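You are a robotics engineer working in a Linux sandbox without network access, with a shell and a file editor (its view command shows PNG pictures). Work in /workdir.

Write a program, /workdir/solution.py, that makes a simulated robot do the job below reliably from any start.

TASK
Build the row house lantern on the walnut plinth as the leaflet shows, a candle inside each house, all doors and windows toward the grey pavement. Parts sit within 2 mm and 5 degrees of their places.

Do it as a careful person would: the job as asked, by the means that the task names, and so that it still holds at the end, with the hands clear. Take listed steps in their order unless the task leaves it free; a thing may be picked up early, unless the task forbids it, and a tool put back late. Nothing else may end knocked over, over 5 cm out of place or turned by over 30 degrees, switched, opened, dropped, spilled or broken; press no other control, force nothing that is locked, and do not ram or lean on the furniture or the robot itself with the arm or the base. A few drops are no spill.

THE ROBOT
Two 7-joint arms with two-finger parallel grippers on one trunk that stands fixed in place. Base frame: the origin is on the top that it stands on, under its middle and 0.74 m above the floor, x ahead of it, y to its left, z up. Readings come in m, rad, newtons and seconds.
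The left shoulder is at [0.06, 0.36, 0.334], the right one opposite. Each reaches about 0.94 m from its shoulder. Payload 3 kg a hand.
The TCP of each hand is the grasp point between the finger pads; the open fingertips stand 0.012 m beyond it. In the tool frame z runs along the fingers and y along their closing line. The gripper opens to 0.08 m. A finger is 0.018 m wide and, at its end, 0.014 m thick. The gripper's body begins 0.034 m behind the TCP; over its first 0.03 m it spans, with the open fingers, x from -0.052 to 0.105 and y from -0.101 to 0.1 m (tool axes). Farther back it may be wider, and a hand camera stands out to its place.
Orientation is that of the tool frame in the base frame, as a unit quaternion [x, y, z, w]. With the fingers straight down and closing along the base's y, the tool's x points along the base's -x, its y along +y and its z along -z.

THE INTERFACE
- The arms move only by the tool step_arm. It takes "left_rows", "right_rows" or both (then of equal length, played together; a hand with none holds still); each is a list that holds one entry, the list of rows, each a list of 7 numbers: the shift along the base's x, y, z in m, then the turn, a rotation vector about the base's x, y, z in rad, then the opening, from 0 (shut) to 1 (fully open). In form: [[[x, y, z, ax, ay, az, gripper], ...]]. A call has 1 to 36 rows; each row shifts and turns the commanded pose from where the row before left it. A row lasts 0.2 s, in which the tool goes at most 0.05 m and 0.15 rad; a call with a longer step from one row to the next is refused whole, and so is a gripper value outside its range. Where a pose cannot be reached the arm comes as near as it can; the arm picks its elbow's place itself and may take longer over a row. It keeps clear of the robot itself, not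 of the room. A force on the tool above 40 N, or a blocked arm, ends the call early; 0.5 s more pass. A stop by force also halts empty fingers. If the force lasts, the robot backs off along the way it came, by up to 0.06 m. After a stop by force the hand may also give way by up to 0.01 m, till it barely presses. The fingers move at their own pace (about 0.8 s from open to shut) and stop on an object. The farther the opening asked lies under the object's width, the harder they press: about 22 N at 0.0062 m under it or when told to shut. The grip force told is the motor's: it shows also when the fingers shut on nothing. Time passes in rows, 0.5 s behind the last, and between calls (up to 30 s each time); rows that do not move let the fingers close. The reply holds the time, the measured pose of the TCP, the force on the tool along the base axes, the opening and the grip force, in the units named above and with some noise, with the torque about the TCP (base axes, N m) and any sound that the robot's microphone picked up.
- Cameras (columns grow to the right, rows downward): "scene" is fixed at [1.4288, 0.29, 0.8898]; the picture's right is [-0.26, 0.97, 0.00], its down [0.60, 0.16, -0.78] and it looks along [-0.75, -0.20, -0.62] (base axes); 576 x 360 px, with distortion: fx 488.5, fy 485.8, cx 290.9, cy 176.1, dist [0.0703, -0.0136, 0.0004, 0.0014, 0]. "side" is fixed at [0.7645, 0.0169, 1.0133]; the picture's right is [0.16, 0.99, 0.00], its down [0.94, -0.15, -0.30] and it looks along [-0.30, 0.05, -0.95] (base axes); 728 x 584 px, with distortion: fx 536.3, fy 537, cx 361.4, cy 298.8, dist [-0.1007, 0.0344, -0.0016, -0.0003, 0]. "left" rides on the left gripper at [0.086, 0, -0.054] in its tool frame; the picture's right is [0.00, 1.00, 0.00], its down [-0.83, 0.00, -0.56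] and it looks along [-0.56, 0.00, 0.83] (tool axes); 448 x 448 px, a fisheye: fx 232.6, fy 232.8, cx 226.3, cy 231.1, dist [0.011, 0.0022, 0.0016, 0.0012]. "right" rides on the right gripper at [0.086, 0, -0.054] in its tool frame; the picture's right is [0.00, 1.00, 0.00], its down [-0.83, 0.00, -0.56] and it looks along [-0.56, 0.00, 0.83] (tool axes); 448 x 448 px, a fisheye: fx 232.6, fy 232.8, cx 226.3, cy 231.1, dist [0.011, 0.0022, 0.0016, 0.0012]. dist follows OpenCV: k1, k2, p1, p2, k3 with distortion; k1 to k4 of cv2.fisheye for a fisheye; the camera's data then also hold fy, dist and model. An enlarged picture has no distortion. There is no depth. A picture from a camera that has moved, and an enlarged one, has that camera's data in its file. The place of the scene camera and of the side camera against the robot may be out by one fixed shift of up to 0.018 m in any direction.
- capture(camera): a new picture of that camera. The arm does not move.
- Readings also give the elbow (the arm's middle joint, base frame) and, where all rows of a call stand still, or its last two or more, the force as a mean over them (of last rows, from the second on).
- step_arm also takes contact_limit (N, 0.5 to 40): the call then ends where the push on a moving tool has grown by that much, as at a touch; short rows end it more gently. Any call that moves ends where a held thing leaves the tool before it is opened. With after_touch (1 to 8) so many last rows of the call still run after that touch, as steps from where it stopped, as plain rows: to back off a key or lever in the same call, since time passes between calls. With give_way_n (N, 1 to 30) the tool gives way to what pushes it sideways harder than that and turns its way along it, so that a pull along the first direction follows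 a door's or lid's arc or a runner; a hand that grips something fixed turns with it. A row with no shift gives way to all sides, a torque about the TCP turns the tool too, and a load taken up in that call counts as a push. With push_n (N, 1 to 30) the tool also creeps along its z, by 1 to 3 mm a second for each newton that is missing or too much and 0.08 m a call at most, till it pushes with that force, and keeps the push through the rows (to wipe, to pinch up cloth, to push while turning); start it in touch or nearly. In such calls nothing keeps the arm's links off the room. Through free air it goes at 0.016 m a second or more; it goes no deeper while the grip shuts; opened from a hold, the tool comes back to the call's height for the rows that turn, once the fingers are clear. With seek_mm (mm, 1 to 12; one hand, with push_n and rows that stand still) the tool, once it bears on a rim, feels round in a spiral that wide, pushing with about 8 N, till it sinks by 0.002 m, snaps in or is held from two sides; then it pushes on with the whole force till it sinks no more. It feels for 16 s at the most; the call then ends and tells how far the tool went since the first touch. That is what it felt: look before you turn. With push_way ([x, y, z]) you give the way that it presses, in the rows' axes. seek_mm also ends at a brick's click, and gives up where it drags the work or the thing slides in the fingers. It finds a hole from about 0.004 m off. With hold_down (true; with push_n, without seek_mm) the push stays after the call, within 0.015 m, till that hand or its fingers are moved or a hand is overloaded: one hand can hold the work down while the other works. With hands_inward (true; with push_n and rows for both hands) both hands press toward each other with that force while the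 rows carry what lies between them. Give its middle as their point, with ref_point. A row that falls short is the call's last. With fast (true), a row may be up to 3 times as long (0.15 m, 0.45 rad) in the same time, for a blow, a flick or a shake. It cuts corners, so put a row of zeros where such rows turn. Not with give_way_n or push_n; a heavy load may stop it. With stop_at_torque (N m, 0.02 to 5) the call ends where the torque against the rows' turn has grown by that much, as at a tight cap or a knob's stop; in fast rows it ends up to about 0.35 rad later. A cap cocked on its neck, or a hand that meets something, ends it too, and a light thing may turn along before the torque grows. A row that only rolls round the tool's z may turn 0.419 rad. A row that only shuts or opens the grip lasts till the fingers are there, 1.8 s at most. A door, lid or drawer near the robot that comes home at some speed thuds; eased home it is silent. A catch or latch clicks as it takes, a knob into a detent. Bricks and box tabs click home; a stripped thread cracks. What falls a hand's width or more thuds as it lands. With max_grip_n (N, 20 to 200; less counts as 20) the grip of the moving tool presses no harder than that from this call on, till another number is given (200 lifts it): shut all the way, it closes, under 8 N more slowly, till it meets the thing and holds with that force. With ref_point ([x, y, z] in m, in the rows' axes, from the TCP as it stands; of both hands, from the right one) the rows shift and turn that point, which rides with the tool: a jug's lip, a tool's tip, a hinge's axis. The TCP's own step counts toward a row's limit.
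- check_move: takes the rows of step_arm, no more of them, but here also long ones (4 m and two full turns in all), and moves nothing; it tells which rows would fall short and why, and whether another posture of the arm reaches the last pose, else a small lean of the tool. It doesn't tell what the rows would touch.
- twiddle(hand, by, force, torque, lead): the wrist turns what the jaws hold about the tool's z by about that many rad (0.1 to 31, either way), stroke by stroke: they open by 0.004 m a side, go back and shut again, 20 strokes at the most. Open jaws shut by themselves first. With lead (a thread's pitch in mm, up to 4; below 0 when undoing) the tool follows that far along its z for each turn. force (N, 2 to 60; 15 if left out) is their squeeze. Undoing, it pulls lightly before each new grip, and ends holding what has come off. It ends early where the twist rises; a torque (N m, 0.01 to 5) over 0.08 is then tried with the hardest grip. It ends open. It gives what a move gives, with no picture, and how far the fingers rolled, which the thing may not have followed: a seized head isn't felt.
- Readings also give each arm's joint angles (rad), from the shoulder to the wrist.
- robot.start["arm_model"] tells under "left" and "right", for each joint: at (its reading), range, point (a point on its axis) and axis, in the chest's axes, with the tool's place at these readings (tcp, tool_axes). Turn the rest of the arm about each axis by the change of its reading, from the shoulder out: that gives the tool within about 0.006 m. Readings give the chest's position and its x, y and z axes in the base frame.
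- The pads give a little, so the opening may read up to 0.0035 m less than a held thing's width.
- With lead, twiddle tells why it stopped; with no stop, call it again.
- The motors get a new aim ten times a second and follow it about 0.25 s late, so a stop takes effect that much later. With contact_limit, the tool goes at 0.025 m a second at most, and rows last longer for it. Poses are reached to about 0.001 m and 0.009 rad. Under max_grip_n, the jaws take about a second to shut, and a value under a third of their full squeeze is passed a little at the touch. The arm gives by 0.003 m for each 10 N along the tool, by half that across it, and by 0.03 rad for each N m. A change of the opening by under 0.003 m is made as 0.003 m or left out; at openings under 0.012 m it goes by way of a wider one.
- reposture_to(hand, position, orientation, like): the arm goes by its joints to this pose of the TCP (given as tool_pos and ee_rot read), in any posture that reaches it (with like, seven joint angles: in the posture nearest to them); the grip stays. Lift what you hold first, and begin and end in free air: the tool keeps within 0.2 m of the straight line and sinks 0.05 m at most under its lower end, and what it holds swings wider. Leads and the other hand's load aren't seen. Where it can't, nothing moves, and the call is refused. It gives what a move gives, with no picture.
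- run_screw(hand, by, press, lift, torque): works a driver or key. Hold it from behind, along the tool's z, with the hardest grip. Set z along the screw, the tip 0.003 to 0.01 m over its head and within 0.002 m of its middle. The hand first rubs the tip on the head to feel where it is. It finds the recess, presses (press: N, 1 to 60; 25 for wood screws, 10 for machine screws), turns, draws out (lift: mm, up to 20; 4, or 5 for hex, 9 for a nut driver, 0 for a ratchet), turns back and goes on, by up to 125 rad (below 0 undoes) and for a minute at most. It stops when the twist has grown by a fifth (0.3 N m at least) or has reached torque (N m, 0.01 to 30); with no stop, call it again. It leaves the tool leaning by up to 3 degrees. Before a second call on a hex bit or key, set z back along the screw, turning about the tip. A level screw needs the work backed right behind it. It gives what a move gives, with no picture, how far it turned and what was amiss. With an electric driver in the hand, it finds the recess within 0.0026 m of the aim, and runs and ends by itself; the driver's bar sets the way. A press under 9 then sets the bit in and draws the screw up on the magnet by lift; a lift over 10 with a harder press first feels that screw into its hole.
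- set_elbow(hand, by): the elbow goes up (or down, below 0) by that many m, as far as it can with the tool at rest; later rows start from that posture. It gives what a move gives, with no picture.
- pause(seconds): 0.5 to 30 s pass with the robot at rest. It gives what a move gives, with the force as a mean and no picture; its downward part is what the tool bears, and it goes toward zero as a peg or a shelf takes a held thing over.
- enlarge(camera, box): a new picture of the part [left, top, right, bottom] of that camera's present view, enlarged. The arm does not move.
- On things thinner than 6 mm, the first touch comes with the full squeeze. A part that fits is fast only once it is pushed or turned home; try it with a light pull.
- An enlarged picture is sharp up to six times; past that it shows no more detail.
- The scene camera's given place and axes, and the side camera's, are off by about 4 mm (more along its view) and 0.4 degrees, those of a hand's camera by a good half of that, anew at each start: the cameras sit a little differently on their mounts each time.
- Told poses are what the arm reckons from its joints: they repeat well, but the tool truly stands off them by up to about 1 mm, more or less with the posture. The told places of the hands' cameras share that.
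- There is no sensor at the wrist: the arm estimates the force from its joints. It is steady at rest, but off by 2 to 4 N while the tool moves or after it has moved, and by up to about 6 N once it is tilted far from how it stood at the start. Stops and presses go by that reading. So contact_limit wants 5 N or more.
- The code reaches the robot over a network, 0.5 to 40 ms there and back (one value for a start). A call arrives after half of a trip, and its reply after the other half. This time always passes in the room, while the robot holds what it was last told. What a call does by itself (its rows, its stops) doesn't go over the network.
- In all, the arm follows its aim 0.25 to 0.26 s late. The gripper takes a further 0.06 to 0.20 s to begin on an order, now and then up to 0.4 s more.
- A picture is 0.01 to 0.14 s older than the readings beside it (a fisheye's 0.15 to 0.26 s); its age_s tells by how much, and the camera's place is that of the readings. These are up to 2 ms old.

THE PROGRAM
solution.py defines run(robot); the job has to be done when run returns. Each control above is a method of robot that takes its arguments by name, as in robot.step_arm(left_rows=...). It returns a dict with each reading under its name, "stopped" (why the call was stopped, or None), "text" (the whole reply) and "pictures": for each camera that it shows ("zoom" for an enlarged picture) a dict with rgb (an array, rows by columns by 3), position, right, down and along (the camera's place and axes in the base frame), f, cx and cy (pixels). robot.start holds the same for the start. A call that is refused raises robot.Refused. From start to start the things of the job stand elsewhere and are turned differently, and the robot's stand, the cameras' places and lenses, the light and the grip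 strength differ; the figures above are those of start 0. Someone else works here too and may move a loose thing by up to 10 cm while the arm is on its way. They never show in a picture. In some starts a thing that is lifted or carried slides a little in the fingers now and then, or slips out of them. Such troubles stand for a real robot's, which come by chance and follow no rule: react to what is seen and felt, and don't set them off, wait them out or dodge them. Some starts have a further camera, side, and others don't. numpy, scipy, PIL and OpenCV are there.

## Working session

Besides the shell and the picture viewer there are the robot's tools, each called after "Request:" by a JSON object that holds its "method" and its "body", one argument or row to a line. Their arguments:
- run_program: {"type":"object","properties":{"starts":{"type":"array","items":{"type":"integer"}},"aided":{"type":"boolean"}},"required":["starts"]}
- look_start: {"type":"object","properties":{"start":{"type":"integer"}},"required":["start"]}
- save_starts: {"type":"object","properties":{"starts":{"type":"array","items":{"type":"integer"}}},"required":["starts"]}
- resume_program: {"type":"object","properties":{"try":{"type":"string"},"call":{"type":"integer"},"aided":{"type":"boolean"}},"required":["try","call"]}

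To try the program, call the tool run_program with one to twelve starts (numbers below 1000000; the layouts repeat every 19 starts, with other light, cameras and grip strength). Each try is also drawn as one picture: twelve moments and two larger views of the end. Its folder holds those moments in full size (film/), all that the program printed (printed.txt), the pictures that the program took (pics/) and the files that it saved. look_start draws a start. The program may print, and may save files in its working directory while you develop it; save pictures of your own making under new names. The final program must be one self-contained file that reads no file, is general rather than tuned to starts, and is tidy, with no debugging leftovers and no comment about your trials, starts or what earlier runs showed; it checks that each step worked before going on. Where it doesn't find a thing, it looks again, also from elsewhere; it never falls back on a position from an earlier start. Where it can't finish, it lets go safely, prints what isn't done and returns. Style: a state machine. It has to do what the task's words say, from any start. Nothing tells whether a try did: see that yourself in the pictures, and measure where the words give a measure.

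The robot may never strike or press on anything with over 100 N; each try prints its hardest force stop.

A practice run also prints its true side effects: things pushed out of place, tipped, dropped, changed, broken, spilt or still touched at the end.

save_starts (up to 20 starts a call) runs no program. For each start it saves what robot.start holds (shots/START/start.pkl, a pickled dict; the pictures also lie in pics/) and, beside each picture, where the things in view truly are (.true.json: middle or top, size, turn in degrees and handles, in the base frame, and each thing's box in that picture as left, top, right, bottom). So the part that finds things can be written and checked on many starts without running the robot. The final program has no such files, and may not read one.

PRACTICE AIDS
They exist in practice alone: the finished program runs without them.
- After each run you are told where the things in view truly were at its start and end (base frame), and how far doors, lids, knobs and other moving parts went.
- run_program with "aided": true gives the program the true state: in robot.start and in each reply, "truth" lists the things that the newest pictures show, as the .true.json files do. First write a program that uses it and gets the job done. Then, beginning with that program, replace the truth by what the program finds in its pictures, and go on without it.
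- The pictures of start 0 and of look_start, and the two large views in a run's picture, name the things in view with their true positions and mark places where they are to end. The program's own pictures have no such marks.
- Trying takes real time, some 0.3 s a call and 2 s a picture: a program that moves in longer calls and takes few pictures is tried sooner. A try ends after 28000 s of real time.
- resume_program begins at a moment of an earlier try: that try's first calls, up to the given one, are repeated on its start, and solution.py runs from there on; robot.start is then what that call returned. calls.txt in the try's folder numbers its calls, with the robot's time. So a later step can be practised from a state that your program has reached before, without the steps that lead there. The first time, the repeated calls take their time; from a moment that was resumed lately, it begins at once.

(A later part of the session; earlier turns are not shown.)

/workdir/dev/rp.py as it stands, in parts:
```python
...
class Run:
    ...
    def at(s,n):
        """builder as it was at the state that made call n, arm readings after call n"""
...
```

Request:
{"method": "run_program", "body": {
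  "starts": [7],
  "aided": true
}}

```text
start 7: the program ran to its end; ended at 1243 s after 1011 calls; force stops 0; side effects: none; picture: runs/020_start7/film.png
truly, at the start (base frame, m): walnut plinth middle [0.447, -0.04, 0.013], turned 150.0 degrees; battery candle middle [0.521, 0.21, 0.021], turned 43.0 degrees; red ground floor piece middle [0.283, -0.255, 0.029], turned 45.0 degrees; red upper floor piece middle [0.341, -0.196, 0.026], turned 44.0 degrees; gable roof piece middle [0.634, 0.097, 0.023], turned 46.0 degrees; battery candle middle [0.709, 0.063, 0.016], turned -48.0 degrees; teal ground floor piece middle [0.21, -0.286, 0.029], turned -148.0 degrees; teal upper floor piece middle [0.228, -0.083, 0.026], turned 42.0 degrees; teal upper floor piece middle [0.17, -0.141, 0.026], turned 47.0 degrees; flat roof piece middle [0.285, -0.139, 0.017], turned 44.0 degrees; chimney pot middle [0.773, 0.141, 0.011], turned -98.0 degrees; battery candle middle [0.53, 0.345, 0.016], turned -179.0 degrees; yellow ground floor piece middle [0.226, -0.198, 0.029], turned 45.0 degrees; yellow upper floor piece middle [0.578, 0.153, 0.026], turned 47.0 degrees; mansard roof piece middle [0.111, -0.2, 0.023], turned 45.0 degrees; chimney pot middle [0.687, 0.216, 0.016], turned -118.0 degrees
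truly, at the end (base frame, m): walnut plinth middle [0.447, -0.041, 0.013], turned 150.0 degrees; battery candle middle [0.445, -0.045, 0.032], turned -5.0 degrees; red ground floor piece middle [0.495, -0.073, 0.04], turned 150.0 degrees; red upper floor piece middle [0.496, -0.074, 0.079], turned 150.0 degrees; gable roof piece middle [0.496, -0.075, 0.112], turned 150.0 degrees; battery candle middle [0.495, -0.075, 0.032], turned -72.0 degrees; teal ground floor piece middle [0.445, -0.045, 0.04], turned 150.0 degrees; teal upper floor piece middle [0.445, -0.045, 0.079], turned 150.0 degrees; teal upper floor piece middle [0.445, -0.045, 0.115], turned 150.0 degrees; flat roof piece middle [0.445, -0.046, 0.142], turned 150.0 degrees; chimney pot middle [0.43, -0.048, 0.155], turned 71.0 degrees; battery candle middle [0.394, -0.016, 0.032], turned 133.0 degrees; yellow ground floor piece middle [0.394, -0.016, 0.04], turned 150.0 degrees; yellow upper floor piece middle [0.395, -0.016, 0.079], turned 150.0 degrees; mansard roof piece middle [0.395, -0.016, 0.112], turned 150.0 degrees; chimney pot middle [0.395, -0.03, 0.132], turned -159.0 degrees
ree of panel 8
    examine@885 tree 1 e0.81 p0.94 s210 lead 999 lean 0 
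plan>APPROACH n887 t1087 real1052 cpu2 left final=True az-0 tilt-30 gap38 at [0.021 0.    0.04 ]
    refit@891 tree e0.78 p0.85 s232 moved [0.6 0.4 0.2] 
    feel -0.2 force [0.5 0.2 0.6]
grasp>TRANSPORT n896 t1099 real1060 cpu0 gap 24.6
    held@901 e0.64 p0.38 s225 moved [-0.4  0.  -0.2] turn 0.1 
    build@902 True err 1.7 1.1 y0.3
    refit@902 plinth e0.84 p0.33 s514 moved [-0.1  0.1 -0. ] err 1.6 1.2 y0.3
    feel 0.2 force [ 1.8 -0.2  1.8]
    trim [ 0.3 -0.3  0.3]
    build@923 True err 1.7 1.0 y0.3
choose>INSPECT n923 t1127 real1104 cpu0 == the tree of panel 8
    examine@927 tree 1 e0.78 p0.92 s206 lead 999 lean 0 
plan>APPROACH n929 t1132 real1113 cpu3 left final=True az12 tilt30 gap38 at [-0.021  0.     0.04 ]
    refit@933 tree e0.94 p0.97 s101 moved [-0.5 -0.5 -0.1] 
    feel -0.4 force [ 0.4 -0.7  2.4]
grasp>TRANSPORT n938 t1145 real1121 cpu0 gap 24.6
    held@943 e0.75 p0.86 s174 moved [-0.1 -0.2 -0.4] turn 0.0 
    build@944 True err 1.9 0.1 y0.1
    refit@944 plinth e0.96 p0.86 s580 moved [-0.1  0.1 -0.2] err 1.8 0.2 y0.1
    feel 0.1 force [ 1.8 -0.6  3.3]
    trim [0.  0.1 0.1]
    build@959 True err 2.1 0.9 y0.2
choose>MEASURE n959 t1171 real1152 cpu0 == the tree of panel 8
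    gauge@975 4 views cam [ 0.5  1.4 -0. ] [0.1  0.02 0.  ] plinth e0.86 err 1.2 1.0 y0.2
    6(-0.3 -0.4 z0.2 y0.3 e69) 10(-0.3 0.2 z0.1 y0.0 e80) 11(-0.7 0.2 z0.4 y0.1 e76) 12(-0.6 0.7 z0.4 y-0.0 e71) 13(-0.6 0.3 z0.4 y0.0 e63) 14(-0.8 0.6 z0.5 y0.0 e69) 15(0.8 0.2 z-0.3 y0.0 e62) 16(-0.7 -0.5 z-0.4 y0.0 e57)
choose>FINISH n975 t1194 real1174 cpu0 == the tree of panel 8
MEASURE 8 views; camera [ 0.7  0.9 -0.4] [ 0.01 -0.05  0.04]
OFF red ground floor     3   0.3  -0.6  -0.3 yaw  0.1
OFF teal ground floor    3  -0.1   0.3  -0.5 yaw  0.0
OFF yellow ground floor  3  -0.1   0.2  -0.5 yaw  0.3
OFF red upper floor      4  -0.2  -0.2  -0.2 yaw  0.1
OFF teal upper floor     4  -0.0  -0.2   0.1 yaw  0.1
OFF yellow upper floor   4  -0.5  -0.1   0.1 yaw  0.2
OFF teal upper floor     5  -0.3   0.3  -0.0 yaw  0.0
OFF gable roof           6  -0.2   0.3  -0.0 yaw  0.1
OFF mansard roof         6  -0.3   0.2   0.0 yaw -0.1
OFF flat roof            6  -0.4   0.6   0.3 yaw  0.2
OFF chimney pot          7  -0.1   0.3   0.2 yaw  0.0
OFF chimney pot          7  -0.6   0.7   0.4 yaw  0.0
OFF tree                 8   0.9   0.1  -0.4 yaw  0.0
OFF tree                 8  -0.4  -0.5  -0.5 yaw  0.0
The lantern is built.
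```

```bash
cd /workdir; grep -E -A1 "gauge@" runs/020_start7/printed.txt | cut -c1-220; grep -E -B4 "Setback" runs/020_start7/printed.txt | cut -c1-170; grep -E "held@" runs/020_start7/printed.txt | cut -c1-100
```

```text
    gauge@211 4 views cam [ 0.4  0.2 -0.6] [-0.12  0.05  0.04] plinth e0.76 err 1.5 1.1 y0.2
    0(-0.1 0.8 z0.3 y0.0 e79) 1(-0.4 0.2 z0.2 y0.0 e79) 2(-0.1 0.7 z0.2 y0.0 e78)
--
    gauge@351 4 views cam [ 0.4  1.4 -1.1] [0.05 0.03 0.01] plinth e0.81 err 1.4 1.0 y0.2
    2(0.1 0.6 z0.4 y0.0 e76) 3(0.3 -0.3 z-0.0 y0.3 e73) 4(-0.2 0.3 z-0.1 y0.2 e77)
--
    gauge@401 4 views cam [ 0.8  1.  -0.4] [ 0.05 -0.1   0.07] plinth e0.84 err 0.9 1.5 y0.0
    3(0.1 -0.3 z-0.0 y0.2 e76) 4(-0.5 0.3 z-0.0 y0.1 e79) 5(-0.1 0.3 z-0.1 y0.4 e73)
--
    gauge@531 4 views cam [ 0.6  1.3 -0.4] [0.16 0.02 0.04] plinth e0.83 err 1.4 1.0 y0.2
    3(0.5 -0.6 z-0.2 y0.0 e68) 4(0.1 0.2 z-0.2 y0.0 e72) 5(0.1 0.1 z-0.2 y0.1 e69) 6(0.1 -0.3 z0.3 y0.1 e73) 7(-0.0 -0.1 z0.3 y-0.0 e70) 8(-0.3 -0.3 z0.3 y0.0 e72)
--
    gauge@600 4 views cam [ 0.5  1.5 -0.4] [0.16 0.04 0.03] plinth e0.83 err 1.4 1.0 y0.2
    3(0.5 -0.7 z-0.2 y-0.1 e66) 4(0.0 0.1 z-0.3 y0.1 e73) 5(0.2 0.0 z-0.3 y0.1 e70) 6(0.0 -0.3 z0.4 y0.0 e74) 7(-0.0 -0.2 z0.4 y-0.0 e70) 8(-0.3 -0.3 z0.4 y0.0 e72)
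--
    gauge@656 4 views cam [ 0.4  1.5 -0.5] [0.21 0.05 0.01] plinth e0.84 err 1.3 0.9 y0.2
    3(0.5 -0.6 z-0.2 y-0.1 e69) 5(0.2 0.1 z-0.3 y0.1 e69) 6(0.0 -0.3 z0.4 y0.1 e72) 7(0.0 -0.2 z0.7 y0.1 e57) 8(-0.3 -0.2 z0.4 y-0.0 e71) 9(0.2 0.2 z0.6 y0.1 e72)
--
    gauge@789 4 views cam [ 0.4  1.4 -0.9] [ 0.19  0.03 -0.  ] plinth e0.83 err 1.3 1.1 y0.3
    6(-0.3 -0.2 z0.6 y-0.0 e70) 8(-0.6 -0.2 z0.5 y0.2 e70) 9(-0.3 0.2 z0.7 y-0.1 e73) 10(-0.4 0.3 z0.7 y-0.1 e80) 11(-0.6 -0.3 z0.6 y0.2 e75) 12(-0.3 0.6 z0.8 y-0.1 e70)
--
    gauge@881 4 views cam [ 0.5  1.7 -0.6] [0.17 0.03 0.  ] plinth e0.84 err 1.5 0.9 y0.2
    6(-0.2 -0.3 z0.6 y0.1 e67) 10(-0.2 0.1 z0.6 y-0.1 e79) 11(-0.3 0.1 z0.8 y0.0 e78) 12(-0.4 0.6 z0.8 y-0.2 e70) 13(-0.3 0.1 z0.9 y0.0 e66) 14(-0.6 0.6 z1.0 y0.0 e71)
--
    gauge@975 4 views cam [ 0.5  1.4 -0. ] [0.1  0.02 0.  ] plinth e0.86 err 1.2 1.0 y0.2
    6(-0.3 -0.4 z0.2 y0.3 e69) 10(-0.3 0.2 z0.1 y0.0 e80) 11(-0.7 0.2 z0.4 y0.1 e76) 12(-0.6 0.7 z0.4 y-0.0 e71) 13(-0.6 0.3 z0.4 y0.0 e63) 14(-0.8 0.6 z0.5 y0.0 e69) 15(0.8 0.2 z-0.3 y0.0 e62) 16(-0.7 -0.5 z-0.4 y0.0 e5
    refit@291 yellow ground floor e0.84 p0.39 s882 moved [-0.2 -1.1  1.3] err 2.1 -1.3 y-0.0
    feel 0.2 force [ 0.  -0.7  2. ]
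grasp>TRANSPORT n296 t326 real306 cpu0 gap 51.6
    stopped@299: in row 5 (left hand): the held thing left the tool; the commanded pose is now the 
Setback with the yellow ground floor of panel 3: stopped in row 5 (left hand): the held thing left the tool; the commanded pose is now the measured one
--
    examine@535 teal upper floor 1 e0.87 p0.68 s1081 lead 82 lean 0 err 1.4 -0.5 y0.1
plan>APPROACH n537 t619 real606 cpu0 left final=True az47 tilt0 gap64 at [0.   0.   0.03]
    refit@541 teal upper floor e0.85 p0.69 s876 moved [-0.7  0.9  0.3] err 0.8 0.4 y0.1
    feel 0.4 force [0.1 0.4 2. ]
Setback with the teal upper floor of panel 5: the fingers do not hold it
grasp>CHOOSE n548 t634 real616 cpu0 gap 64.2
choose>INSPECT n548 t634 real616 cpu0 == the teal upper floor of panel 5
    examine@552 teal upper floor 1 e0.19 p0.07 s986 lead 999 lean 0 
    examine@552 teal upper floor 6 e0.21 p0.04 s348 lead 999 lean 90 
Setback with the teal upper floor of panel 5: the part has gone
    held@110 e0.73 p0.57 s172 moved [-0.2 -0.2 -0.8] turn 0.0 err 1.4 -0.1 y0.0
    held@143 e0.75 p0.61 s172 moved [ 0.5 -0.2 -0.2] turn 0.1 err 1.6 0.3 y0.0
    held@174 e0.69 p0.59 s168 moved [-0.  -0.2 -1.2] turn 0.2 err 1.6 -0.6 y0.0
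    held@235 e0.79 p0.65 s676 moved [-0.9 -0.2 -0.5] turn 0.2 err 0.4 0.7 y0.1
    held@266 e0.75 p0.89 s610 moved [ 0.2  0.1 -0.7] turn 0.1 err 2.4 0.5 y-0.5
    held@371 e0.78 p0.76 s678 moved [-0.8 -0.1  0. ] turn 0.0 err -0.6 0.4 y0.1
    held@425 e0.78 p0.78 s857 moved [-0.2 -0.1 -0.2] turn 0.1 err 0.4 1.3 y-0.3
    held@470 e0.79 p0.87 s673 moved [ 1.  -0.1  0.1] turn 0.0 err 1.2 0.6 y-0.4
    held@504 e0.80 p0.84 s671 moved [ 0.2 -0.1 -0.4] turn 0.1 err 1.8 0.5 y-0.1
    held@621 e0.78 p0.87 s670 moved [ 0.8 -0.1 -0.9] turn 0.2 err 1.4 0.5 y0.1
    held@681 e0.86 p0.95 s292 moved [ 0.3 -0.2  0.7] turn 0.2 err 0.7 1.0 y0.4
    held@716 e0.91 p0.98 s310 moved [-0.5  0.   0.4] turn 0.4 err 1.1 -0.1 y0.4
    held@753 e0.67 p0.33 s377 moved [-0.7 -0.   0.1] turn 0.0 err -0.3 1.5 y0.1
    held@809 e0.79 p0.59 s114 moved [ 0.7 -0.3  0.4] turn 0.0 err 1.9 -0.2 y0.0
    held@847 e0.76 p0.69 s124 moved [ 0.6 -0.2 -1.2] turn 0.0 err 1.5 -0.8 y0.0
    held@901 e0.64 p0.38 s225 moved [-0.4  0.  -0.2] turn 0.1 
    held@943 e0.75 p0.86 s174 moved [-0.1 -0.2 -0.4] turn 0.0 
```

View /workdir/runs/020_start7/film.png

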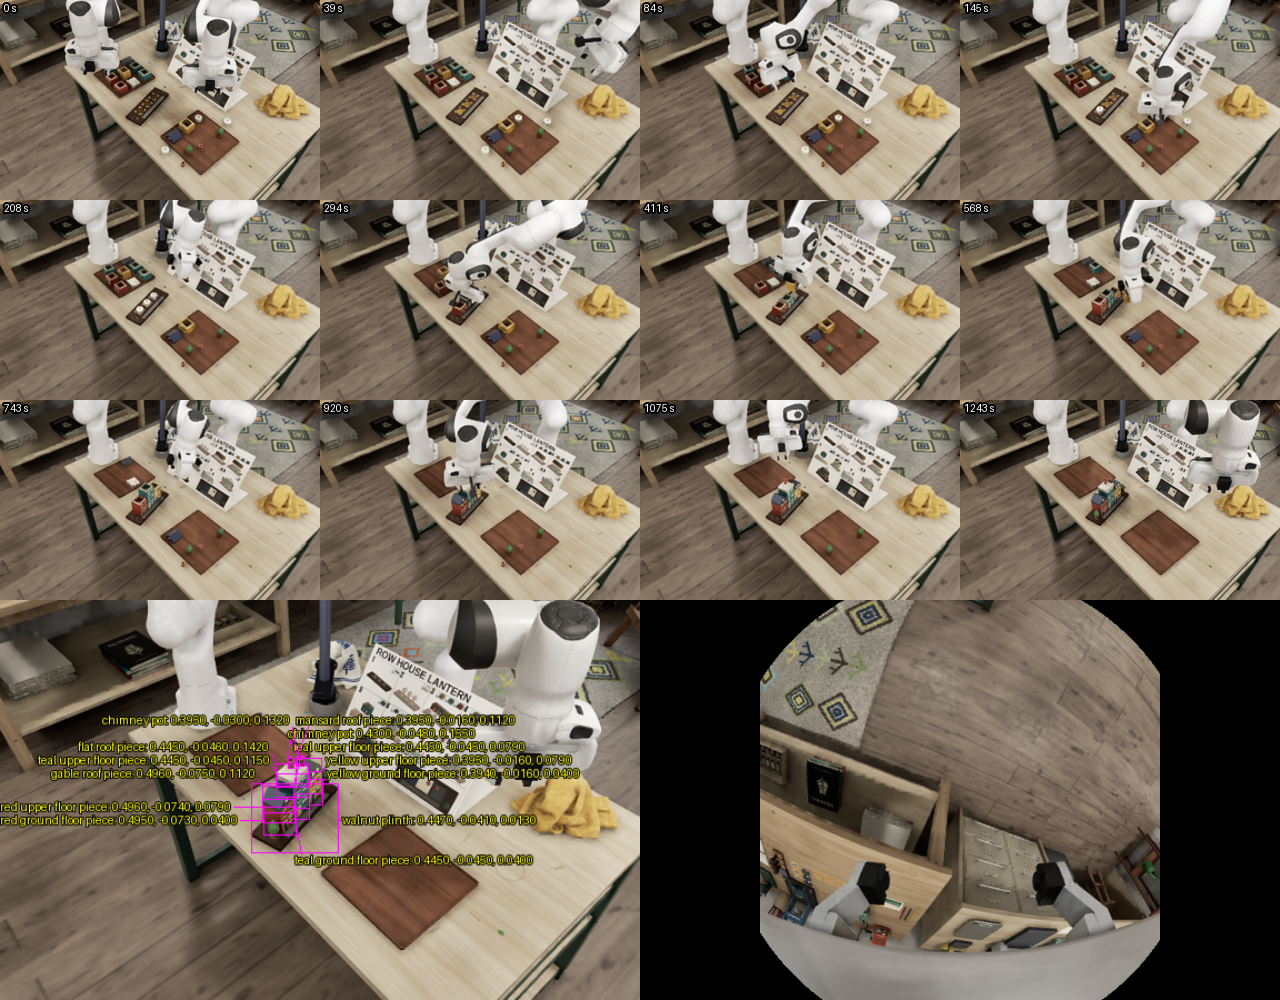

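```bash
cd /workdir; sed -n '/grasp>TRANSPORT n296/,/grasp>TRANSPORT n36/p' runs/020_start7/printed.txt | cut -c1-170; cd dev; cat moves.py; python3 moves.py 020_start7 292 304; python3 - <<'E'
from rp import *
r=Run('020_start7')
print(r.log[298][2]['text'][:1500])
for n in (291,340,356):
    b=r.at(n); print(n,[(t['name'],t['centre'],t.get('yaw')) for t in b.truth if 'yellow ground' in t['name']])
E
```

```text
grasp>TRANSPORT n296 t326 real306 cpu0 gap 51.6
    stopped@299: in row 5 (left hand): the held thing left the tool; the commanded pose is now the 
Setback with the yellow ground floor of panel 3: stopped in row 5 (left hand): the held thing left the tool; the commanded pose is now the measured one
survey>TAKE_STOCK n335 t354 real335 cpu0 20 things
take_stock>MEASURE n335 t354 real338 cpu3 21 things
    gauge@351 4 views cam [ 0.4  1.4 -1.1] [0.05 0.03 0.01] plinth e0.81 err 1.4 1.0 y0.2
    2(0.1 0.6 z0.4 y0.0 e76) 3(0.3 -0.3 z-0.0 y0.3 e73) 4(-0.2 0.3 z-0.1 y0.2 e77)
choose>INSPECT n351 t381 real357 cpu0 == the yellow ground floor of panel 3
    examine@355 yellow ground floor 1 e0.84 p0.63 s1120 lead 102 lean 0 err 1.9 -0.1 y0.1
plan>APPROACH n357 t390 real364 cpu0 left final=True az45 tilt-0 gap64 at [0.    0.    0.036]
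    refit@361 yellow ground floor e0.85 p0.71 s882 moved [-0.4  0.5  0.4] err 1.4 0.4 y0.1
    feel 0.2 force [ 0.2 -1.1  0.4]
grasp>TRANSPORT n366 t403 real372 cpu0 gap 51.6
"""moves.py RUN [from to]: when things moved while not held"""
import pickle,sys,numpy as np
d=pickle.load(open('/workdir/runs/%s/calls.pkl'%sys.argv[1],'rb')); log=d['log']
a,b=(int(sys.argv[2]),int(sys.argv[3])) if len(sys.argv)>3 else (0,len(log))
last=None; out=[]
for i,(n,kw,c,dt) in enumerate(log):
    if isinstance(c,dict) and c.get('truth'):
        cur=[(t['name'],np.array(t['centre']),t['yaw']) for t in c['truth']]
        if last and a<=i+1<=b:
            for name,p,yaw in cur:
                old=[q for m,q,_ in last if m==name]
                if old:
                    q=min(old,key=lambda q:np.linalg.norm(q-p))
                    if np.linalg.norm(q-p)>0.0025 and (len(sys.argv)>3 or c.get('left_grasp_force',0)<5): out.append('%d %s %s %s>%s y%.0f'%(i+1,n,name,q,p,yaw))
        last=cur
print('\n'.join(out[:25]))

time: 327.8
left_tool_pos: [0.2289, -0.1975, 0.1213]
left_ee_rot: [-0.387, 0.922, 0.002, 0.0]
left_contact_force: [0.0, 0.4, -0.5]
left_torque: [-0.12, -0.11, 0.04]
left_finger_gap: 0.0162
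left_grasp_force: 0.1
left_joint angles: [0.124, 1.096, 1.3, 2.002, -1.215, 1.154, -3.506]
left_elbow: [0.3389, 0.245, 0.4589]
right_tool_pos: [-0.159, -0.9659, 0.3948]
right_ee_rot: [0.819, 0.574, 0.001, 0.001]
right_contact_force: [-0.5, 0.3, -0.2]
right_torque: [-0.05, 0.15, -0.07]
right_finger_gap: 0.0801
right_grasp_force: 0.0
right_joint angles: [-1.845, 0.271, -0.086, 1.55, 0.026, 1.321, -0.014]
right_elbow: [0.0089, -0.5161, 0.617]
left joints allow a turn about the tool's z of: [0.175, -6.283]
chest position: [0.0001, 0.0002, 0.3341]
chest axes: [[1.0, 0.0, 0.0], [0.0, 1.0, 0.0], [0.0, 0.0, 1.0]]
stopped in row 5 (left hand): the held thing left the tool; the commanded pose is now the measured one
291 [('yellow ground floor piece', [0.226, -0.198, 0.029], 45.0)]
340 [('yellow ground floor piece', [0.228, -0.198, 0.029], 45.0)]
356 [('yellow ground floor piece', [0.228, -0.198, 0.029], 45.0)]
```

Request:
{"method": "run_program", "body": {
  "starts": [9,11,14,16,17,18],
  "aided": true
}}

```text
start 9: the program ran to its end; ended at 1313 s after 913 calls; force stops 0; side effects: none; picture: runs/021_start9/film.png
truly, at the start (base frame, m): walnut plinth middle [0.404, -0.089, 0.013], turned 136.0 degrees; battery candle middle [0.521, 0.21, 0.021], turned 43.0 degrees; red ground floor piece middle [0.165, -0.252, 0.029], turned 34.0 degrees; red upper floor piece middle [0.342, -0.196, 0.026], turned 44.0 degrees; gable roof piece middle [0.634, 0.097, 0.023], turned 46.0 degrees; battery candle middle [0.523, 0.334, 0.016], turned 42.0 degrees; teal ground floor piece middle [0.219, -0.313, 0.029], turned 70.0 degrees; teal upper floor piece middle [0.228, -0.083, 0.026], turned 42.0 degrees; teal upper floor piece middle [0.17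, -0.141, 0.026], turned 47.0 degrees; flat roof piece middle [0.285, -0.139, 0.017], turned 44.0 degrees; chimney pot middle [0.665, 0.139, 0.016], turned 79.0 degrees; battery candle middle [0.68, 0.284, 0.021], turned 135.0 degrees; yellow ground floor piece middle [0.226, -0.198, 0.029], turned 45.0 degrees; yellow upper floor piece middle [0.578, 0.153, 0.026], turned 47.0 degrees; mansard roof piece middle [0.111, -0.2, 0.023], turned 45.0 degrees; chimney pot middle [0.702, 0.224, 0.016], turned -50.0 degrees
truly, at the end (base frame, m): walnut plinth middle [0.404, -0.089, 0.013], turned 136.0 degrees; battery candle middle [0.442, -0.133, 0.032], turned 8.0 degrees; red ground floor piece middle [0.442, -0.134, 0.04], turned 136.0 degrees; red upper floor piece middle [0.443, -0.134, 0.079], turned 135.0 degrees; gable roof piece middle [0.443, -0.133, 0.112], turned 136.0 degrees; battery candle middle [0.4, -0.092, 0.032], turned 6.0 degrees; teal ground floor piece middle [0.401, -0.093, 0.04], turned 136.0 degrees; teal upper floor piece middle [0.4, -0.093, 0.079], turned 136.0 degrees; teal upper floor piece middle [0.4, -0.092, 0.115], turned 136.0 degrees; flat roof piece middle [0.401, -0.092, 0.142], turned 136.0 degrees; chimney pot middle [0.356, -0.065, 0.132], turned 45.0 degrees; battery candle middle [0.359, -0.052, 0.032], turned 87.0 degrees; yellow ground floor piece middle [0.359, -0.052, 0.04], turned 136.0 degrees; yellow upper floor piece middle [0.359, -0.052, 0.079], turned 136.0 degrees; mansard roof piece middle [0.359, -0.051, 0.112], turned 136.0 degrees; chimney pot middle [0.385, -0.091, 0.155], turned -48.0 degrees
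ree 1 e0.82 p0.92 s210 lead 999 lean 0 
plan>APPROACH n795 t1108 real1930 cpu4 left final=True az-24 tilt20 gap38 at [-0.016  0.     0.047]
    refit@799 tree e0.95 p0.96 s161 moved [ 0.1 -0.3 -0.4] 
    feel 0.5 force [-3.1  0.3 -0.2]
grasp>TRANSPORT n804 t1123 real1940 cpu0 gap 24.2
    held@809 e0.74 p0.58 s182 moved [-1.7 -0.5 -0.2] turn 0.0 
    build@810 True err -0.7 -0.3 y-0.4
    refit@810 plinth e0.96 p0.80 s522 moved [-0.  -0.   0.1] err -0.7 -0.4 y-0.4
    feel 0.6 force [-0.4 -0.5 -1.2]
    trim [0.2 0.  0.9]
    build@822 True err -0.7 -0.3 y-0.4
choose>INSPECT n822 t1150 real1981 cpu0 == the tree of panel 8
    examine@826 tree 1 e0.75 p0.90 s210 lead 999 lean 0 
plan>APPROACH n831 t1181 real2024 cpu18 left final=True az12 tilt30 gap38 at [-0.021  0.     0.04 ]
    refit@835 tree e0.96 p0.96 s101 moved [ 0.2  0.5 -0.2] 
    feel -0.7 force [-0.5 -0.5  0.1]
grasp>TRANSPORT n840 t1201 real2039 cpu0 gap 24.6
    held@845 e0.78 p0.87 s169 moved [ 0.2 -0.  -0.8] turn 0.0 
    build@846 True err 1.5 -1.4 y-0.5
    refit@846 plinth e0.96 p0.95 s588 moved [-0.1  0.1 -0.3] err 1.4 -1.3 y-0.5
    feel -0.3 force [-3.8 -0.2 -0.5]
    trim [-0.2  0.2 -0.3]
    build@861 True err 1.6 -0.8 y-0.5
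choose>MEASURE n861 t1230 real2083 cpu0 == the tree of panel 8
    gauge@877 4 views cam [ 0.3  1.8 -0.2] [ 0.25 -0.02 -0.03] plinth e0.86 err 0.7 -0.4 y-0.4
    6(-0.7 -0.3 z0.7 y0.1 e67) 10(0.0 -0.5 z0.4 y-0.1 e80) 11(0.2 0.0 z0.3 y0.3 e76) 12(0.3 -0.3 z0.5 y-0.0 e69) 13(0.0 -0.3 z0.5 y0.0 e55) 14(-0.1 -0.3 z0.7 y0.0 e69) 15(0.4 -0.5 z-0.0 y0.0 e60) 16(-0.0 -0.1 z-0.3 y0.0 e58)
choose>FINISH n877 t1258 real2113 cpu0 == the tree of panel 8
MEASURE 8 views; camera [-0.   1.4  0. ] [ 0.23  0.05 -0.07]
OFF red ground floor     3  -0.3   0.1  -0.4 yaw  0.0
OFF teal ground floor    3  -0.4  -0.1  -0.3 yaw  0.1
OFF yellow ground floor  3  -0.3  -0.0  -0.5 yaw -0.0
OFF red upper floor      4  -0.7  -0.3   0.5 yaw  0.1
OFF teal upper floor     4  -0.3   0.0   0.5 yaw  0.2
OFF yellow upper floor   4  -0.1  -0.4   0.3 yaw  0.1
OFF teal upper floor     5   0.2  -0.2   0.2 yaw  0.2
OFF gable roof           6   0.0  -0.4   0.4 yaw -0.0
OFF mansard roof         6   0.1   0.0   0.2 yaw  0.3
OFF flat roof            6   0.3  -0.4   0.4 yaw  0.0
OFF chimney pot          7   0.1  -0.2   0.3 yaw  0.0
OFF chimney pot          7  -0.1  -0.1   0.5 yaw  0.0
OFF tree                 8   0.4  -0.4  -0.3 yaw  0.0
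OFF tree                 8  -0.3  -0.1  -0.3 yaw  0.0
The lantern is built.

start 11: the program ran to its end; ended at 1276 s after 924 calls; force stops 0; side effects: none; picture: runs/021_start11/film.png
truly, at the start (base frame, m): walnut plinth middle [0.427, -0.023, 0.013], turned 103.0 degrees; battery candle middle [0.486, 0.245, 0.021], turned 43.0 degrees; red ground floor piece middle [0.179, -0.265, 0.029], turned 180.0 degrees; red upper floor piece middle [0.292, -0.161, 0.026], turned 41.0 degrees; gable roof piece middle [0.599, 0.132, 0.023], turned 46.0 degrees; battery candle middle [0.627, 0.209, 0.021], turned -90.0 degrees; teal ground floor piece middle [0.116, -0.213, 0.029], turned 40.0 degrees; teal upper floor piece middle [0.185, -0.043, 0.026], turned 39.0 degrees; teal upper floor piece middle [0.123, -0.098, 0.026], turned 44.0 degrees; flat roof piece middle [0.239, -0.102, 0.017], turned 41.0 degrees; chimney pot middle [0.636, 0.334, 0.016], turned -115.0 degrees; battery candle middle [0.658, 0.29, 0.021], turned -56.0 degrees; yellow ground floor piece middle [0.177, -0.158, 0.029], turned 42.0 degrees; yellow upper floor piece middle [0.542, 0.189, 0.026], turned 47.0 degrees; mansard roof piece middle [0.062, -0.154, 0.023], turned 42.0 degrees; chimney pot middle [0.47, 0.347, 0.011], turned -159.0 degrees
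truly, at the end (base frame, m): walnut plinth middle [0.427, -0.023, 0.013], turned 103.0 degrees; battery candle middle [0.435, -0.081, 0.032], turned 7.0 degrees; red ground floor piece middle [0.435, -0.081, 0.04], turned 103.0 degrees; red upper floor piece middle [0.435, -0.081, 0.079], turned 103.0 degrees; gable roof piece middle [0.435, -0.082, 0.112], turned 103.0 degrees; battery candle middle [0.422, -0.025, 0.032], turned -126.0 degrees; teal ground floor piece middle [0.422, -0.024, 0.04], turned 103.0 degrees; teal upper floor piece middle [0.422, -0.024, 0.079], turned 103.0 degrees; teal upper floor piece middle [0.422, -0.024, 0.115], turned 103.0 degrees; flat roof piece middle [0.422, -0.025, 0.142], turned 103.0 degrees; chimney pot middle [0.409, -0.015, 0.155], turned -150.0 degrees; battery candle middle [0.409, 0.032, 0.032], turned -93.0 degrees; yellow ground floor piece middle [0.409, 0.032, 0.04], turned 103.0 degrees; yellow upper floor piece middle [0.409, 0.032, 0.079], turned 103.0 degrees; mansard roof piece middle [0.409, 0.033, 0.112], turned 103.0 degrees; chimney pot middle [0.399, 0.023, 0.132], turned 141.0 degrees
amine@807 tree 1 e0.80 p0.94 s206 lead 999 lean 0 
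plan>APPROACH n809 t1094 real1913 cpu3 left final=True az-24 tilt-20 gap38 at [0.016 0.    0.047]
    refit@813 tree e0.81 p0.83 s239 moved [ 0.6 -0.3 -0.3] 
    feel 0.2 force [-0.9 -1.   0.7]
grasp>TRANSPORT n818 t1109 real1924 cpu0 gap 24.0
    held@823 e0.65 p0.49 s234 moved [-0.5  0.   0.5] turn 0.0 
    build@824 True err -0.2 -0.7 y-0.0
    refit@824 plinth e0.84 p0.48 s666 moved [-0.1  0.4  0.1] err -0.3 -0.3 y-0.0
    feel 0.4 force [-3.9 -1.3  1. ]
    trim [ 0.2 -0.   0.7]
    build@834 True err -0.2 -0.2 y-0.2
choose>INSPECT n834 t1132 real1953 cpu0 == the tree of panel 8
    examine@838 tree 1 e0.74 p0.94 s206 lead 999 lean 0 
plan>APPROACH n840 t1137 real1965 cpu4 left final=True az-12 tilt30 gap38 at [-0.021  0.     0.04 ]
    refit@844 tree e0.93 p0.97 s101 moved [-0.6 -0.7 -0. ] 
    feel -0.2 force [-2.8 -2.4  1.7]
grasp>TRANSPORT n849 t1152 real1975 cpu0 gap 24.4
    held@855 e0.77 p0.79 s170 moved [-0.9 -0.2 -0.6] turn 0.0 
    build@856 True err -0.3 -1.4 y0.0
    refit@856 plinth e0.96 p0.61 s640 moved [ 0.  -0.1  0.1] err -0.3 -1.4 y0.1
    feel -0.3 force [-0.8 -1.1  0.1]
    trim [-0.1  0.1  0.4]
    build@871 True err 0.4 0.3 y0.1
choose>MEASURE n871 t1186 real2026 cpu0 == the tree of panel 8
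    gauge@888 4 views cam [-1.   1.2  0.5] [ 0.2   0.15 -0.09] plinth e0.82 err -0.4 0.3 y0.3
    6(-0.2 0.3 z0.4 y0.1 e64) 10(-0.1 0.2 z0.1 y0.4 e77) 11(-0.2 0.1 z0.1 y0.0 e76) 12(-0.5 0.2 z0.3 y0.4 e70) 13(0.5 0.3 z0.1 y0.0 e61) 14(-0.4 0.8 z0.4 y0.0 e67) 15(0.7 0.2 z-0.7 y0.0 e59) 16(-1.0 0.3 z-0.6 y0.0 e61)
choose>FINISH n888 t1218 real2059 cpu0 == the tree of panel 8
MEASURE 8 views; camera [-0.4  1.3  0.1] [0.27 0.08 0.02]
OFF red ground floor     3   0.1   0.1  -0.5 yaw -0.0
OFF teal ground floor    3  -0.2  -0.1  -0.7 yaw  0.4
OFF yellow ground floor  3  -0.5   0.1  -0.7 yaw -0.1
OFF red upper floor      4  -0.1   0.3   0.2 yaw  0.1
OFF teal upper floor     4   0.5  -0.1   0.2 yaw  0.2
OFF yellow upper floor   4  -0.2  -0.2  -0.1 yaw -0.4
OFF teal upper floor     5   0.1  -0.2   0.1 yaw  0.3
OFF gable roof           6  -0.1   0.0   0.2 yaw  0.3
OFF mansard roof         6   0.0   0.1  -0.0 yaw -0.1
OFF flat roof            6  -0.4   0.1   0.2 yaw  0.5
OFF chimney pot          7   0.8   0.1   0.2 yaw  0.0
OFF chimney pot          7  -0.2   0.7   0.4 yaw  0.0
OFF tree                 8   0.7  -0.0  -0.6 yaw  0.0
OFF tree                 8  -1.0   0.2  -0.7 yaw  0.0
The lantern is built.

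start 14: the simulator could not run this start; take another

start 16: the program ran to its end; ended at 1275 s after 918 calls; force stops 0; side effects: none; picture: runs/021_start16/film.png
truly, at the start (base frame, m): walnut plinth middle [0.432, 0.024, 0.013], turned -14.0 degrees; battery candle middle [0.486, 0.245, 0.021], turned 43.0 degrees; red ground floor piece middle [0.237, -0.221, 0.029], turned 43.0 degrees; red upper floor piece middle [0.298, -0.165, 0.026], turned 42.0 degrees; gable roof piece middle [0.599, 0.132, 0.023], turned 46.0 degrees; battery candle middle [0.713, 0.141, 0.016], turned -94.0 degrees; teal ground floor piece middle [0.122, -0.219, 0.029], turned 40.0 degrees; teal upper floor piece middle [0.189, -0.047, 0.026], turned 40.0 degrees; teal upper floor piece middle [0.128, -0.104, 0.026], turned 45.0 degrees; flat roof piece middle [0.244, -0.106, 0.017], turned 41.0 degrees; chimney pot middle [0.57, 0.28, 0.016], turned 97.0 degrees; battery candle middle [0.612, 0.231, 0.021], turned -100.0 degrees; yellow ground floor piece middle [0.183, -0.162, 0.029], turned 43.0 degrees; yellow upper floor piece middle [0.542, 0.189, 0.026], turned 47.0 degrees; mansard roof piece middle [0.068, -0.16, 0.023], turned 43.0 degrees; chimney pot middle [0.614, 0.323, 0.016], turned 123.0 degrees
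truly, at the end (base frame, m): walnut plinth middle [0.432, 0.024, 0.013], turned -14.0 degrees; battery candle middle [0.378, 0.043, 0.032], turned -4.0 degrees; red ground floor piece middle [0.378, 0.043, 0.04], turned -14.0 degrees; red upper floor piece middle [0.377, 0.043, 0.079], turned -14.0 degrees; gable roof piece middle [0.377, 0.043, 0.112], turned -13.0 degrees; battery candle middle [0.491, 0.015, 0.032], turned -93.0 degrees; teal ground floor piece middle [0.434, 0.029, 0.04], turned -14.0 degrees; teal upper floor piece middle [0.433, 0.03, 0.079], turned -14.0 degrees; teal upper floor piece middle [0.434, 0.029, 0.115], turned -14.0 degrees; flat roof piece middle [0.433, 0.029, 0.142], turned -14.0 degrees; chimney pot middle [0.486, 0.028, 0.132], turned 29.0 degrees; battery candle middle [0.433, 0.029, 0.032], turned -112.0 degrees; yellow ground floor piece middle [0.49, 0.015, 0.04], turned -14.0 degrees; yellow upper floor piece middle [0.49, 0.015, 0.079], turned -14.0 degrees; mansard roof piece middle [0.491, 0.015, 0.112], turned -14.0 degrees; chimney pot middle [0.447, 0.035, 0.155], turned 74.0 degrees
el 8
    examine@803 tree 1 e0.71 p0.89 s207 lead 999 lean 0 
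plan>APPROACH n805 t1096 real1911 cpu4 left final=True az72 tilt30 gap38 at [-0.021  0.     0.04 ]
    refit@809 tree e0.92 p0.97 s101 moved [-0.7  0.8 -0.1] 
    feel 0.7 force [-3.2 -1.4 -0.4]
grasp>TRANSPORT n814 t1114 real1921 cpu0 gap 24.5
    held@819 e0.78 p0.84 s171 moved [-0.8  0.1  0.2] turn 0.0 
    build@820 True err 2.1 -0.1 y0.3
    refit@820 plinth e0.95 p0.70 s629 moved [-0.1  0.  -0. ] err 2.0 -0.0 y0.3
    feel -0.4 force [-0.4 -0.8 -0.7]
    trim [-0.2 -0.  -0.2]
    build@835 True err 2.0 0.8 y0.2
choose>INSPECT n835 t1145 real1973 cpu0 == the tree of panel 8
    examine@839 tree 1 e0.77 p0.94 s207 lead 999 lean 0 
plan>APPROACH n841 t1152 real1986 cpu3 left final=True az-12 tilt-30 gap38 at [0.021 0.    0.04 ]
    refit@845 tree e0.73 p0.88 s229 moved [ 0.8  0.  -0.3] 
    feel 0.1 force [-2.3 -0.3 -1. ]
grasp>TRANSPORT n850 t1167 real1997 cpu0 gap 24.5
    held@855 e0.64 p0.30 s227 moved [-1.6 -0.1  0.7] turn 0.1 
    build@856 True err 0.5 0.5 y0.2
    refit@856 plinth e0.78 p0.41 s690 moved [-0.1  0.1 -0. ] err 0.4 0.6 y0.2
    feel -0.1 force [-1.7  0.8  0.7]
    trim [-0.  -0.1  0.2]
    build@866 True err 0.9 0.2 y0.2
choose>MEASURE n866 t1190 real2032 cpu0 == the tree of panel 8
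    gauge@882 4 views cam [-0.1  1.2  0.3] [0.16 0.03 0.03] plinth e0.85 err 0.6 0.4 y0.2
    6(0.3 0.0 z0.3 y-0.3 e69) 10(1.2 0.3 z0.3 y0.4 e80) 11(0.4 0.1 z0.1 y-0.2 e78) 12(-0.2 0.3 z0.3 y-0.7 e71) 13(0.4 0.2 z0.3 y0.0 e62) 14(-0.2 -0.5 z0.4 y0.0 e63) 15(0.2 0.2 z-0.5 y0.0 e59) 16(-0.0 -0.1 z-0.5 y0.0 e61)
choose>FINISH n882 t1215 real2059 cpu0 == the tree of panel 8
MEASURE 8 views; camera [ 0.2  1.2 -0.1] [ 0.14 -0.02  0.12]
OFF red ground floor     3   0.4   0.3  -0.6 yaw -0.1
OFF teal ground floor    3  -0.1   0.2  -0.8 yaw  0.2
OFF yellow ground floor  3  -0.2  -0.3  -0.8 yaw  0.0
OFF red upper floor      4  -0.1   0.4   0.1 yaw  0.1
OFF teal upper floor     4  -0.3   0.6   0.4 yaw  0.2
OFF yellow upper floor   4   0.4   0.2   0.0 yaw -0.1
OFF teal upper floor     5  -0.2   0.3  -0.0 yaw  0.1
OFF gable roof           6   0.9   0.3   0.0 yaw  0.5
OFF mansard roof         6   0.5   0.2  -0.1 yaw -0.4
OFF flat roof            6  -0.3   0.4   0.1 yaw -0.5
OFF chimney pot          7   0.4   0.3   0.1 yaw  0.0
OFF chimney pot          7  -0.4  -0.3   0.3 yaw  0.0
OFF tree                 8  -0.0   0.4  -0.6 yaw  0.0
OFF tree                 8  -0.1   0.0  -0.7 yaw  0.0
The lantern is built.

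start 17: the simulator could not run this start; take another

start 18: the simulator could not run this start; take another
```

```bash
cd /workdir; ls -la runs/021*/ | head -60; for s in 9 11 16; do echo == $s; grep -E "Setback|stopped|refused" runs/021_start$s/printed.txt | cut -c1-150; done; df -h /workdir /tmp | tail -2; free -m
```

```text
runs/021_start11/:
total 9612
drwxr-xr-x  4 agent agent    4096 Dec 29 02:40 .
drwxr-xr-x 36 agent agent    4096 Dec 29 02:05 ..
-rw-r--r--  1 agent agent 7852698 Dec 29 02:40 calls.pkl
-rw-r--r--  1 agent agent   19325 Jan  1  1970 calls.txt
drwxr-xr-x  2 agent agent    4096 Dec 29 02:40 film
-rw-r--r--  1 agent agent 1806770 Jan  1  1970 film.png
drwxr-xr-x  2 agent agent   12288 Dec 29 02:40 pics
-rw-r--r--  1 agent agent   17082 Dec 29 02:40 printed.txt
-rw-r--r--  1 agent agent  104504 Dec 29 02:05 solution.py

runs/021_start14/:
total 124
drwxr-xr-x  4 agent agent   4096 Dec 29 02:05 .
drwxr-xr-x 36 agent agent   4096 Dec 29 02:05 ..
drwxr-xr-x  2 agent agent   4096 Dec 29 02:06 .link
drwxr-xr-x  2 agent agent   4096 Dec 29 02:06 pics
-rw-r--r--  1 agent agent    124 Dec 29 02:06 printed.txt
-rw-r--r--  1 agent agent 104504 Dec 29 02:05 solution.py

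runs/021_start16/:
total 9572
drwxr-xr-x  4 agent agent    4096 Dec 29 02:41 .
drwxr-xr-x 36 agent agent    4096 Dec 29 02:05 ..
-rw-r--r--  1 agent agent 7802403 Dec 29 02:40 calls.pkl
-rw-r--r--  1 agent agent   19147 Jan  1  1970 calls.txt
drwxr-xr-x  2 agent agent    4096 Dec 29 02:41 film
-rw-r--r--  1 agent agent 1807310 Jan  1  1970 film.png
drwxr-xr-x  2 agent agent   20480 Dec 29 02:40 pics
-rw-r--r--  1 agent agent   17036 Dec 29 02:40 printed.txt
-rw-r--r--  1 agent agent  104504 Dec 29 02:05 solution.py

runs/021_start17/:
total 124
drwxr-xr-x  4 agent agent   4096 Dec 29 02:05 .
drwxr-xr-x 36 agent agent   4096 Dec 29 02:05 ..
drwxr-xr-x  2 agent agent   4096 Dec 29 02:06 .link
drwxr-xr-x  2 agent agent   4096 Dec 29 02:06 pics
-rw-r--r--  1 agent agent    121 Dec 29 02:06 printed.txt
-rw-r--r--  1 agent agent 104504 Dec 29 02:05 solution.py

runs/021_start18/:
total 124
drwxr-xr-x  4 agent agent   4096 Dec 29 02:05 .
drwxr-xr-x 36 agent agent   4096 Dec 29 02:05 ..
drwxr-xr-x  2 agent agent   4096 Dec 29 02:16 .link
drwxr-xr-x  2 agent agent   4096 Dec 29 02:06 pics
-rw-r--r--  1 agent agent    235 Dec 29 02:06 printed.txt
-rw-r--r--  1 agent agent 104504 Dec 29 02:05 solution.py

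runs/021_start9/:
total 9700
drwxr-xr-x  4 agent agent    4096 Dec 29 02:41 .
drwxr-xr-x 36 agent agent    4096 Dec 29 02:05 ..
-rw-r--r--  1 agent agent 7959225 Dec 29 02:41 calls.pkl
-rw-r--r--  1 agent agent   19099 Jan  1  1970 calls.txt
drwxr-xr-x  2 agent agent    4096 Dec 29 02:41 film
-rw-r--r--  1 agent agent 1789155 Jan  1  1970 film.png
drwxr-xr-x  2 agent agent   16384 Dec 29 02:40 pics
== 9
    refused way@175
Setback with the teal ground floor of panel 3: the grip no longer fits
Setback with the teal ground floor of panel 3: the grip no longer fits
Setback with the teal ground floor of panel 3: the grip no longer fits
    stopped@295: in row 6 (left hand): the force on the tool changed by as much as was asked; the c
Setback with the teal ground floor of panel 3: it does not go down
    stopped@305: in row 7 (left hand): the force on the tool changed by as much as was asked; the c
Setback with the teal ground floor of panel 3: it does not go down
Setback with the teal ground floor of panel 3: there is no way down
    stopped@320: in row 9 (left hand): the force on the tool changed by as much as was asked; the c
Setback with the teal ground floor of panel 3: a part is set aside
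    stopped@396: in row 8 (left hand): the force on the tool changed by as much as was asked; the c
== 11
    stopped@239: in row 6 (left hand): the force on the tool changed by as much as was asked; the c
Setback with the teal ground floor of panel 3: the hand met something
    refused way@245
Setback with the flat roof of panel 6: it is 1.4 mm and 0.3 degrees off
== 16
Setback with the red ground floor of panel 3: the fingers do not hold it
Setback with the red ground floor of panel 3: the part has gone
    stopped@284: in row 9 (left hand): the force on the tool changed by as much as was asked; the c
Setback with the red ground floor of panel 3: a part is set aside
/dev/vda        252G  2.0G   80G   3% /
/dev/vda        252G  2.0G   80G   3% /
               total        used        free      shared  buff/cache   available
Mem:            3984         340        3552          13         314        3644
Swap:              0           0           0
```

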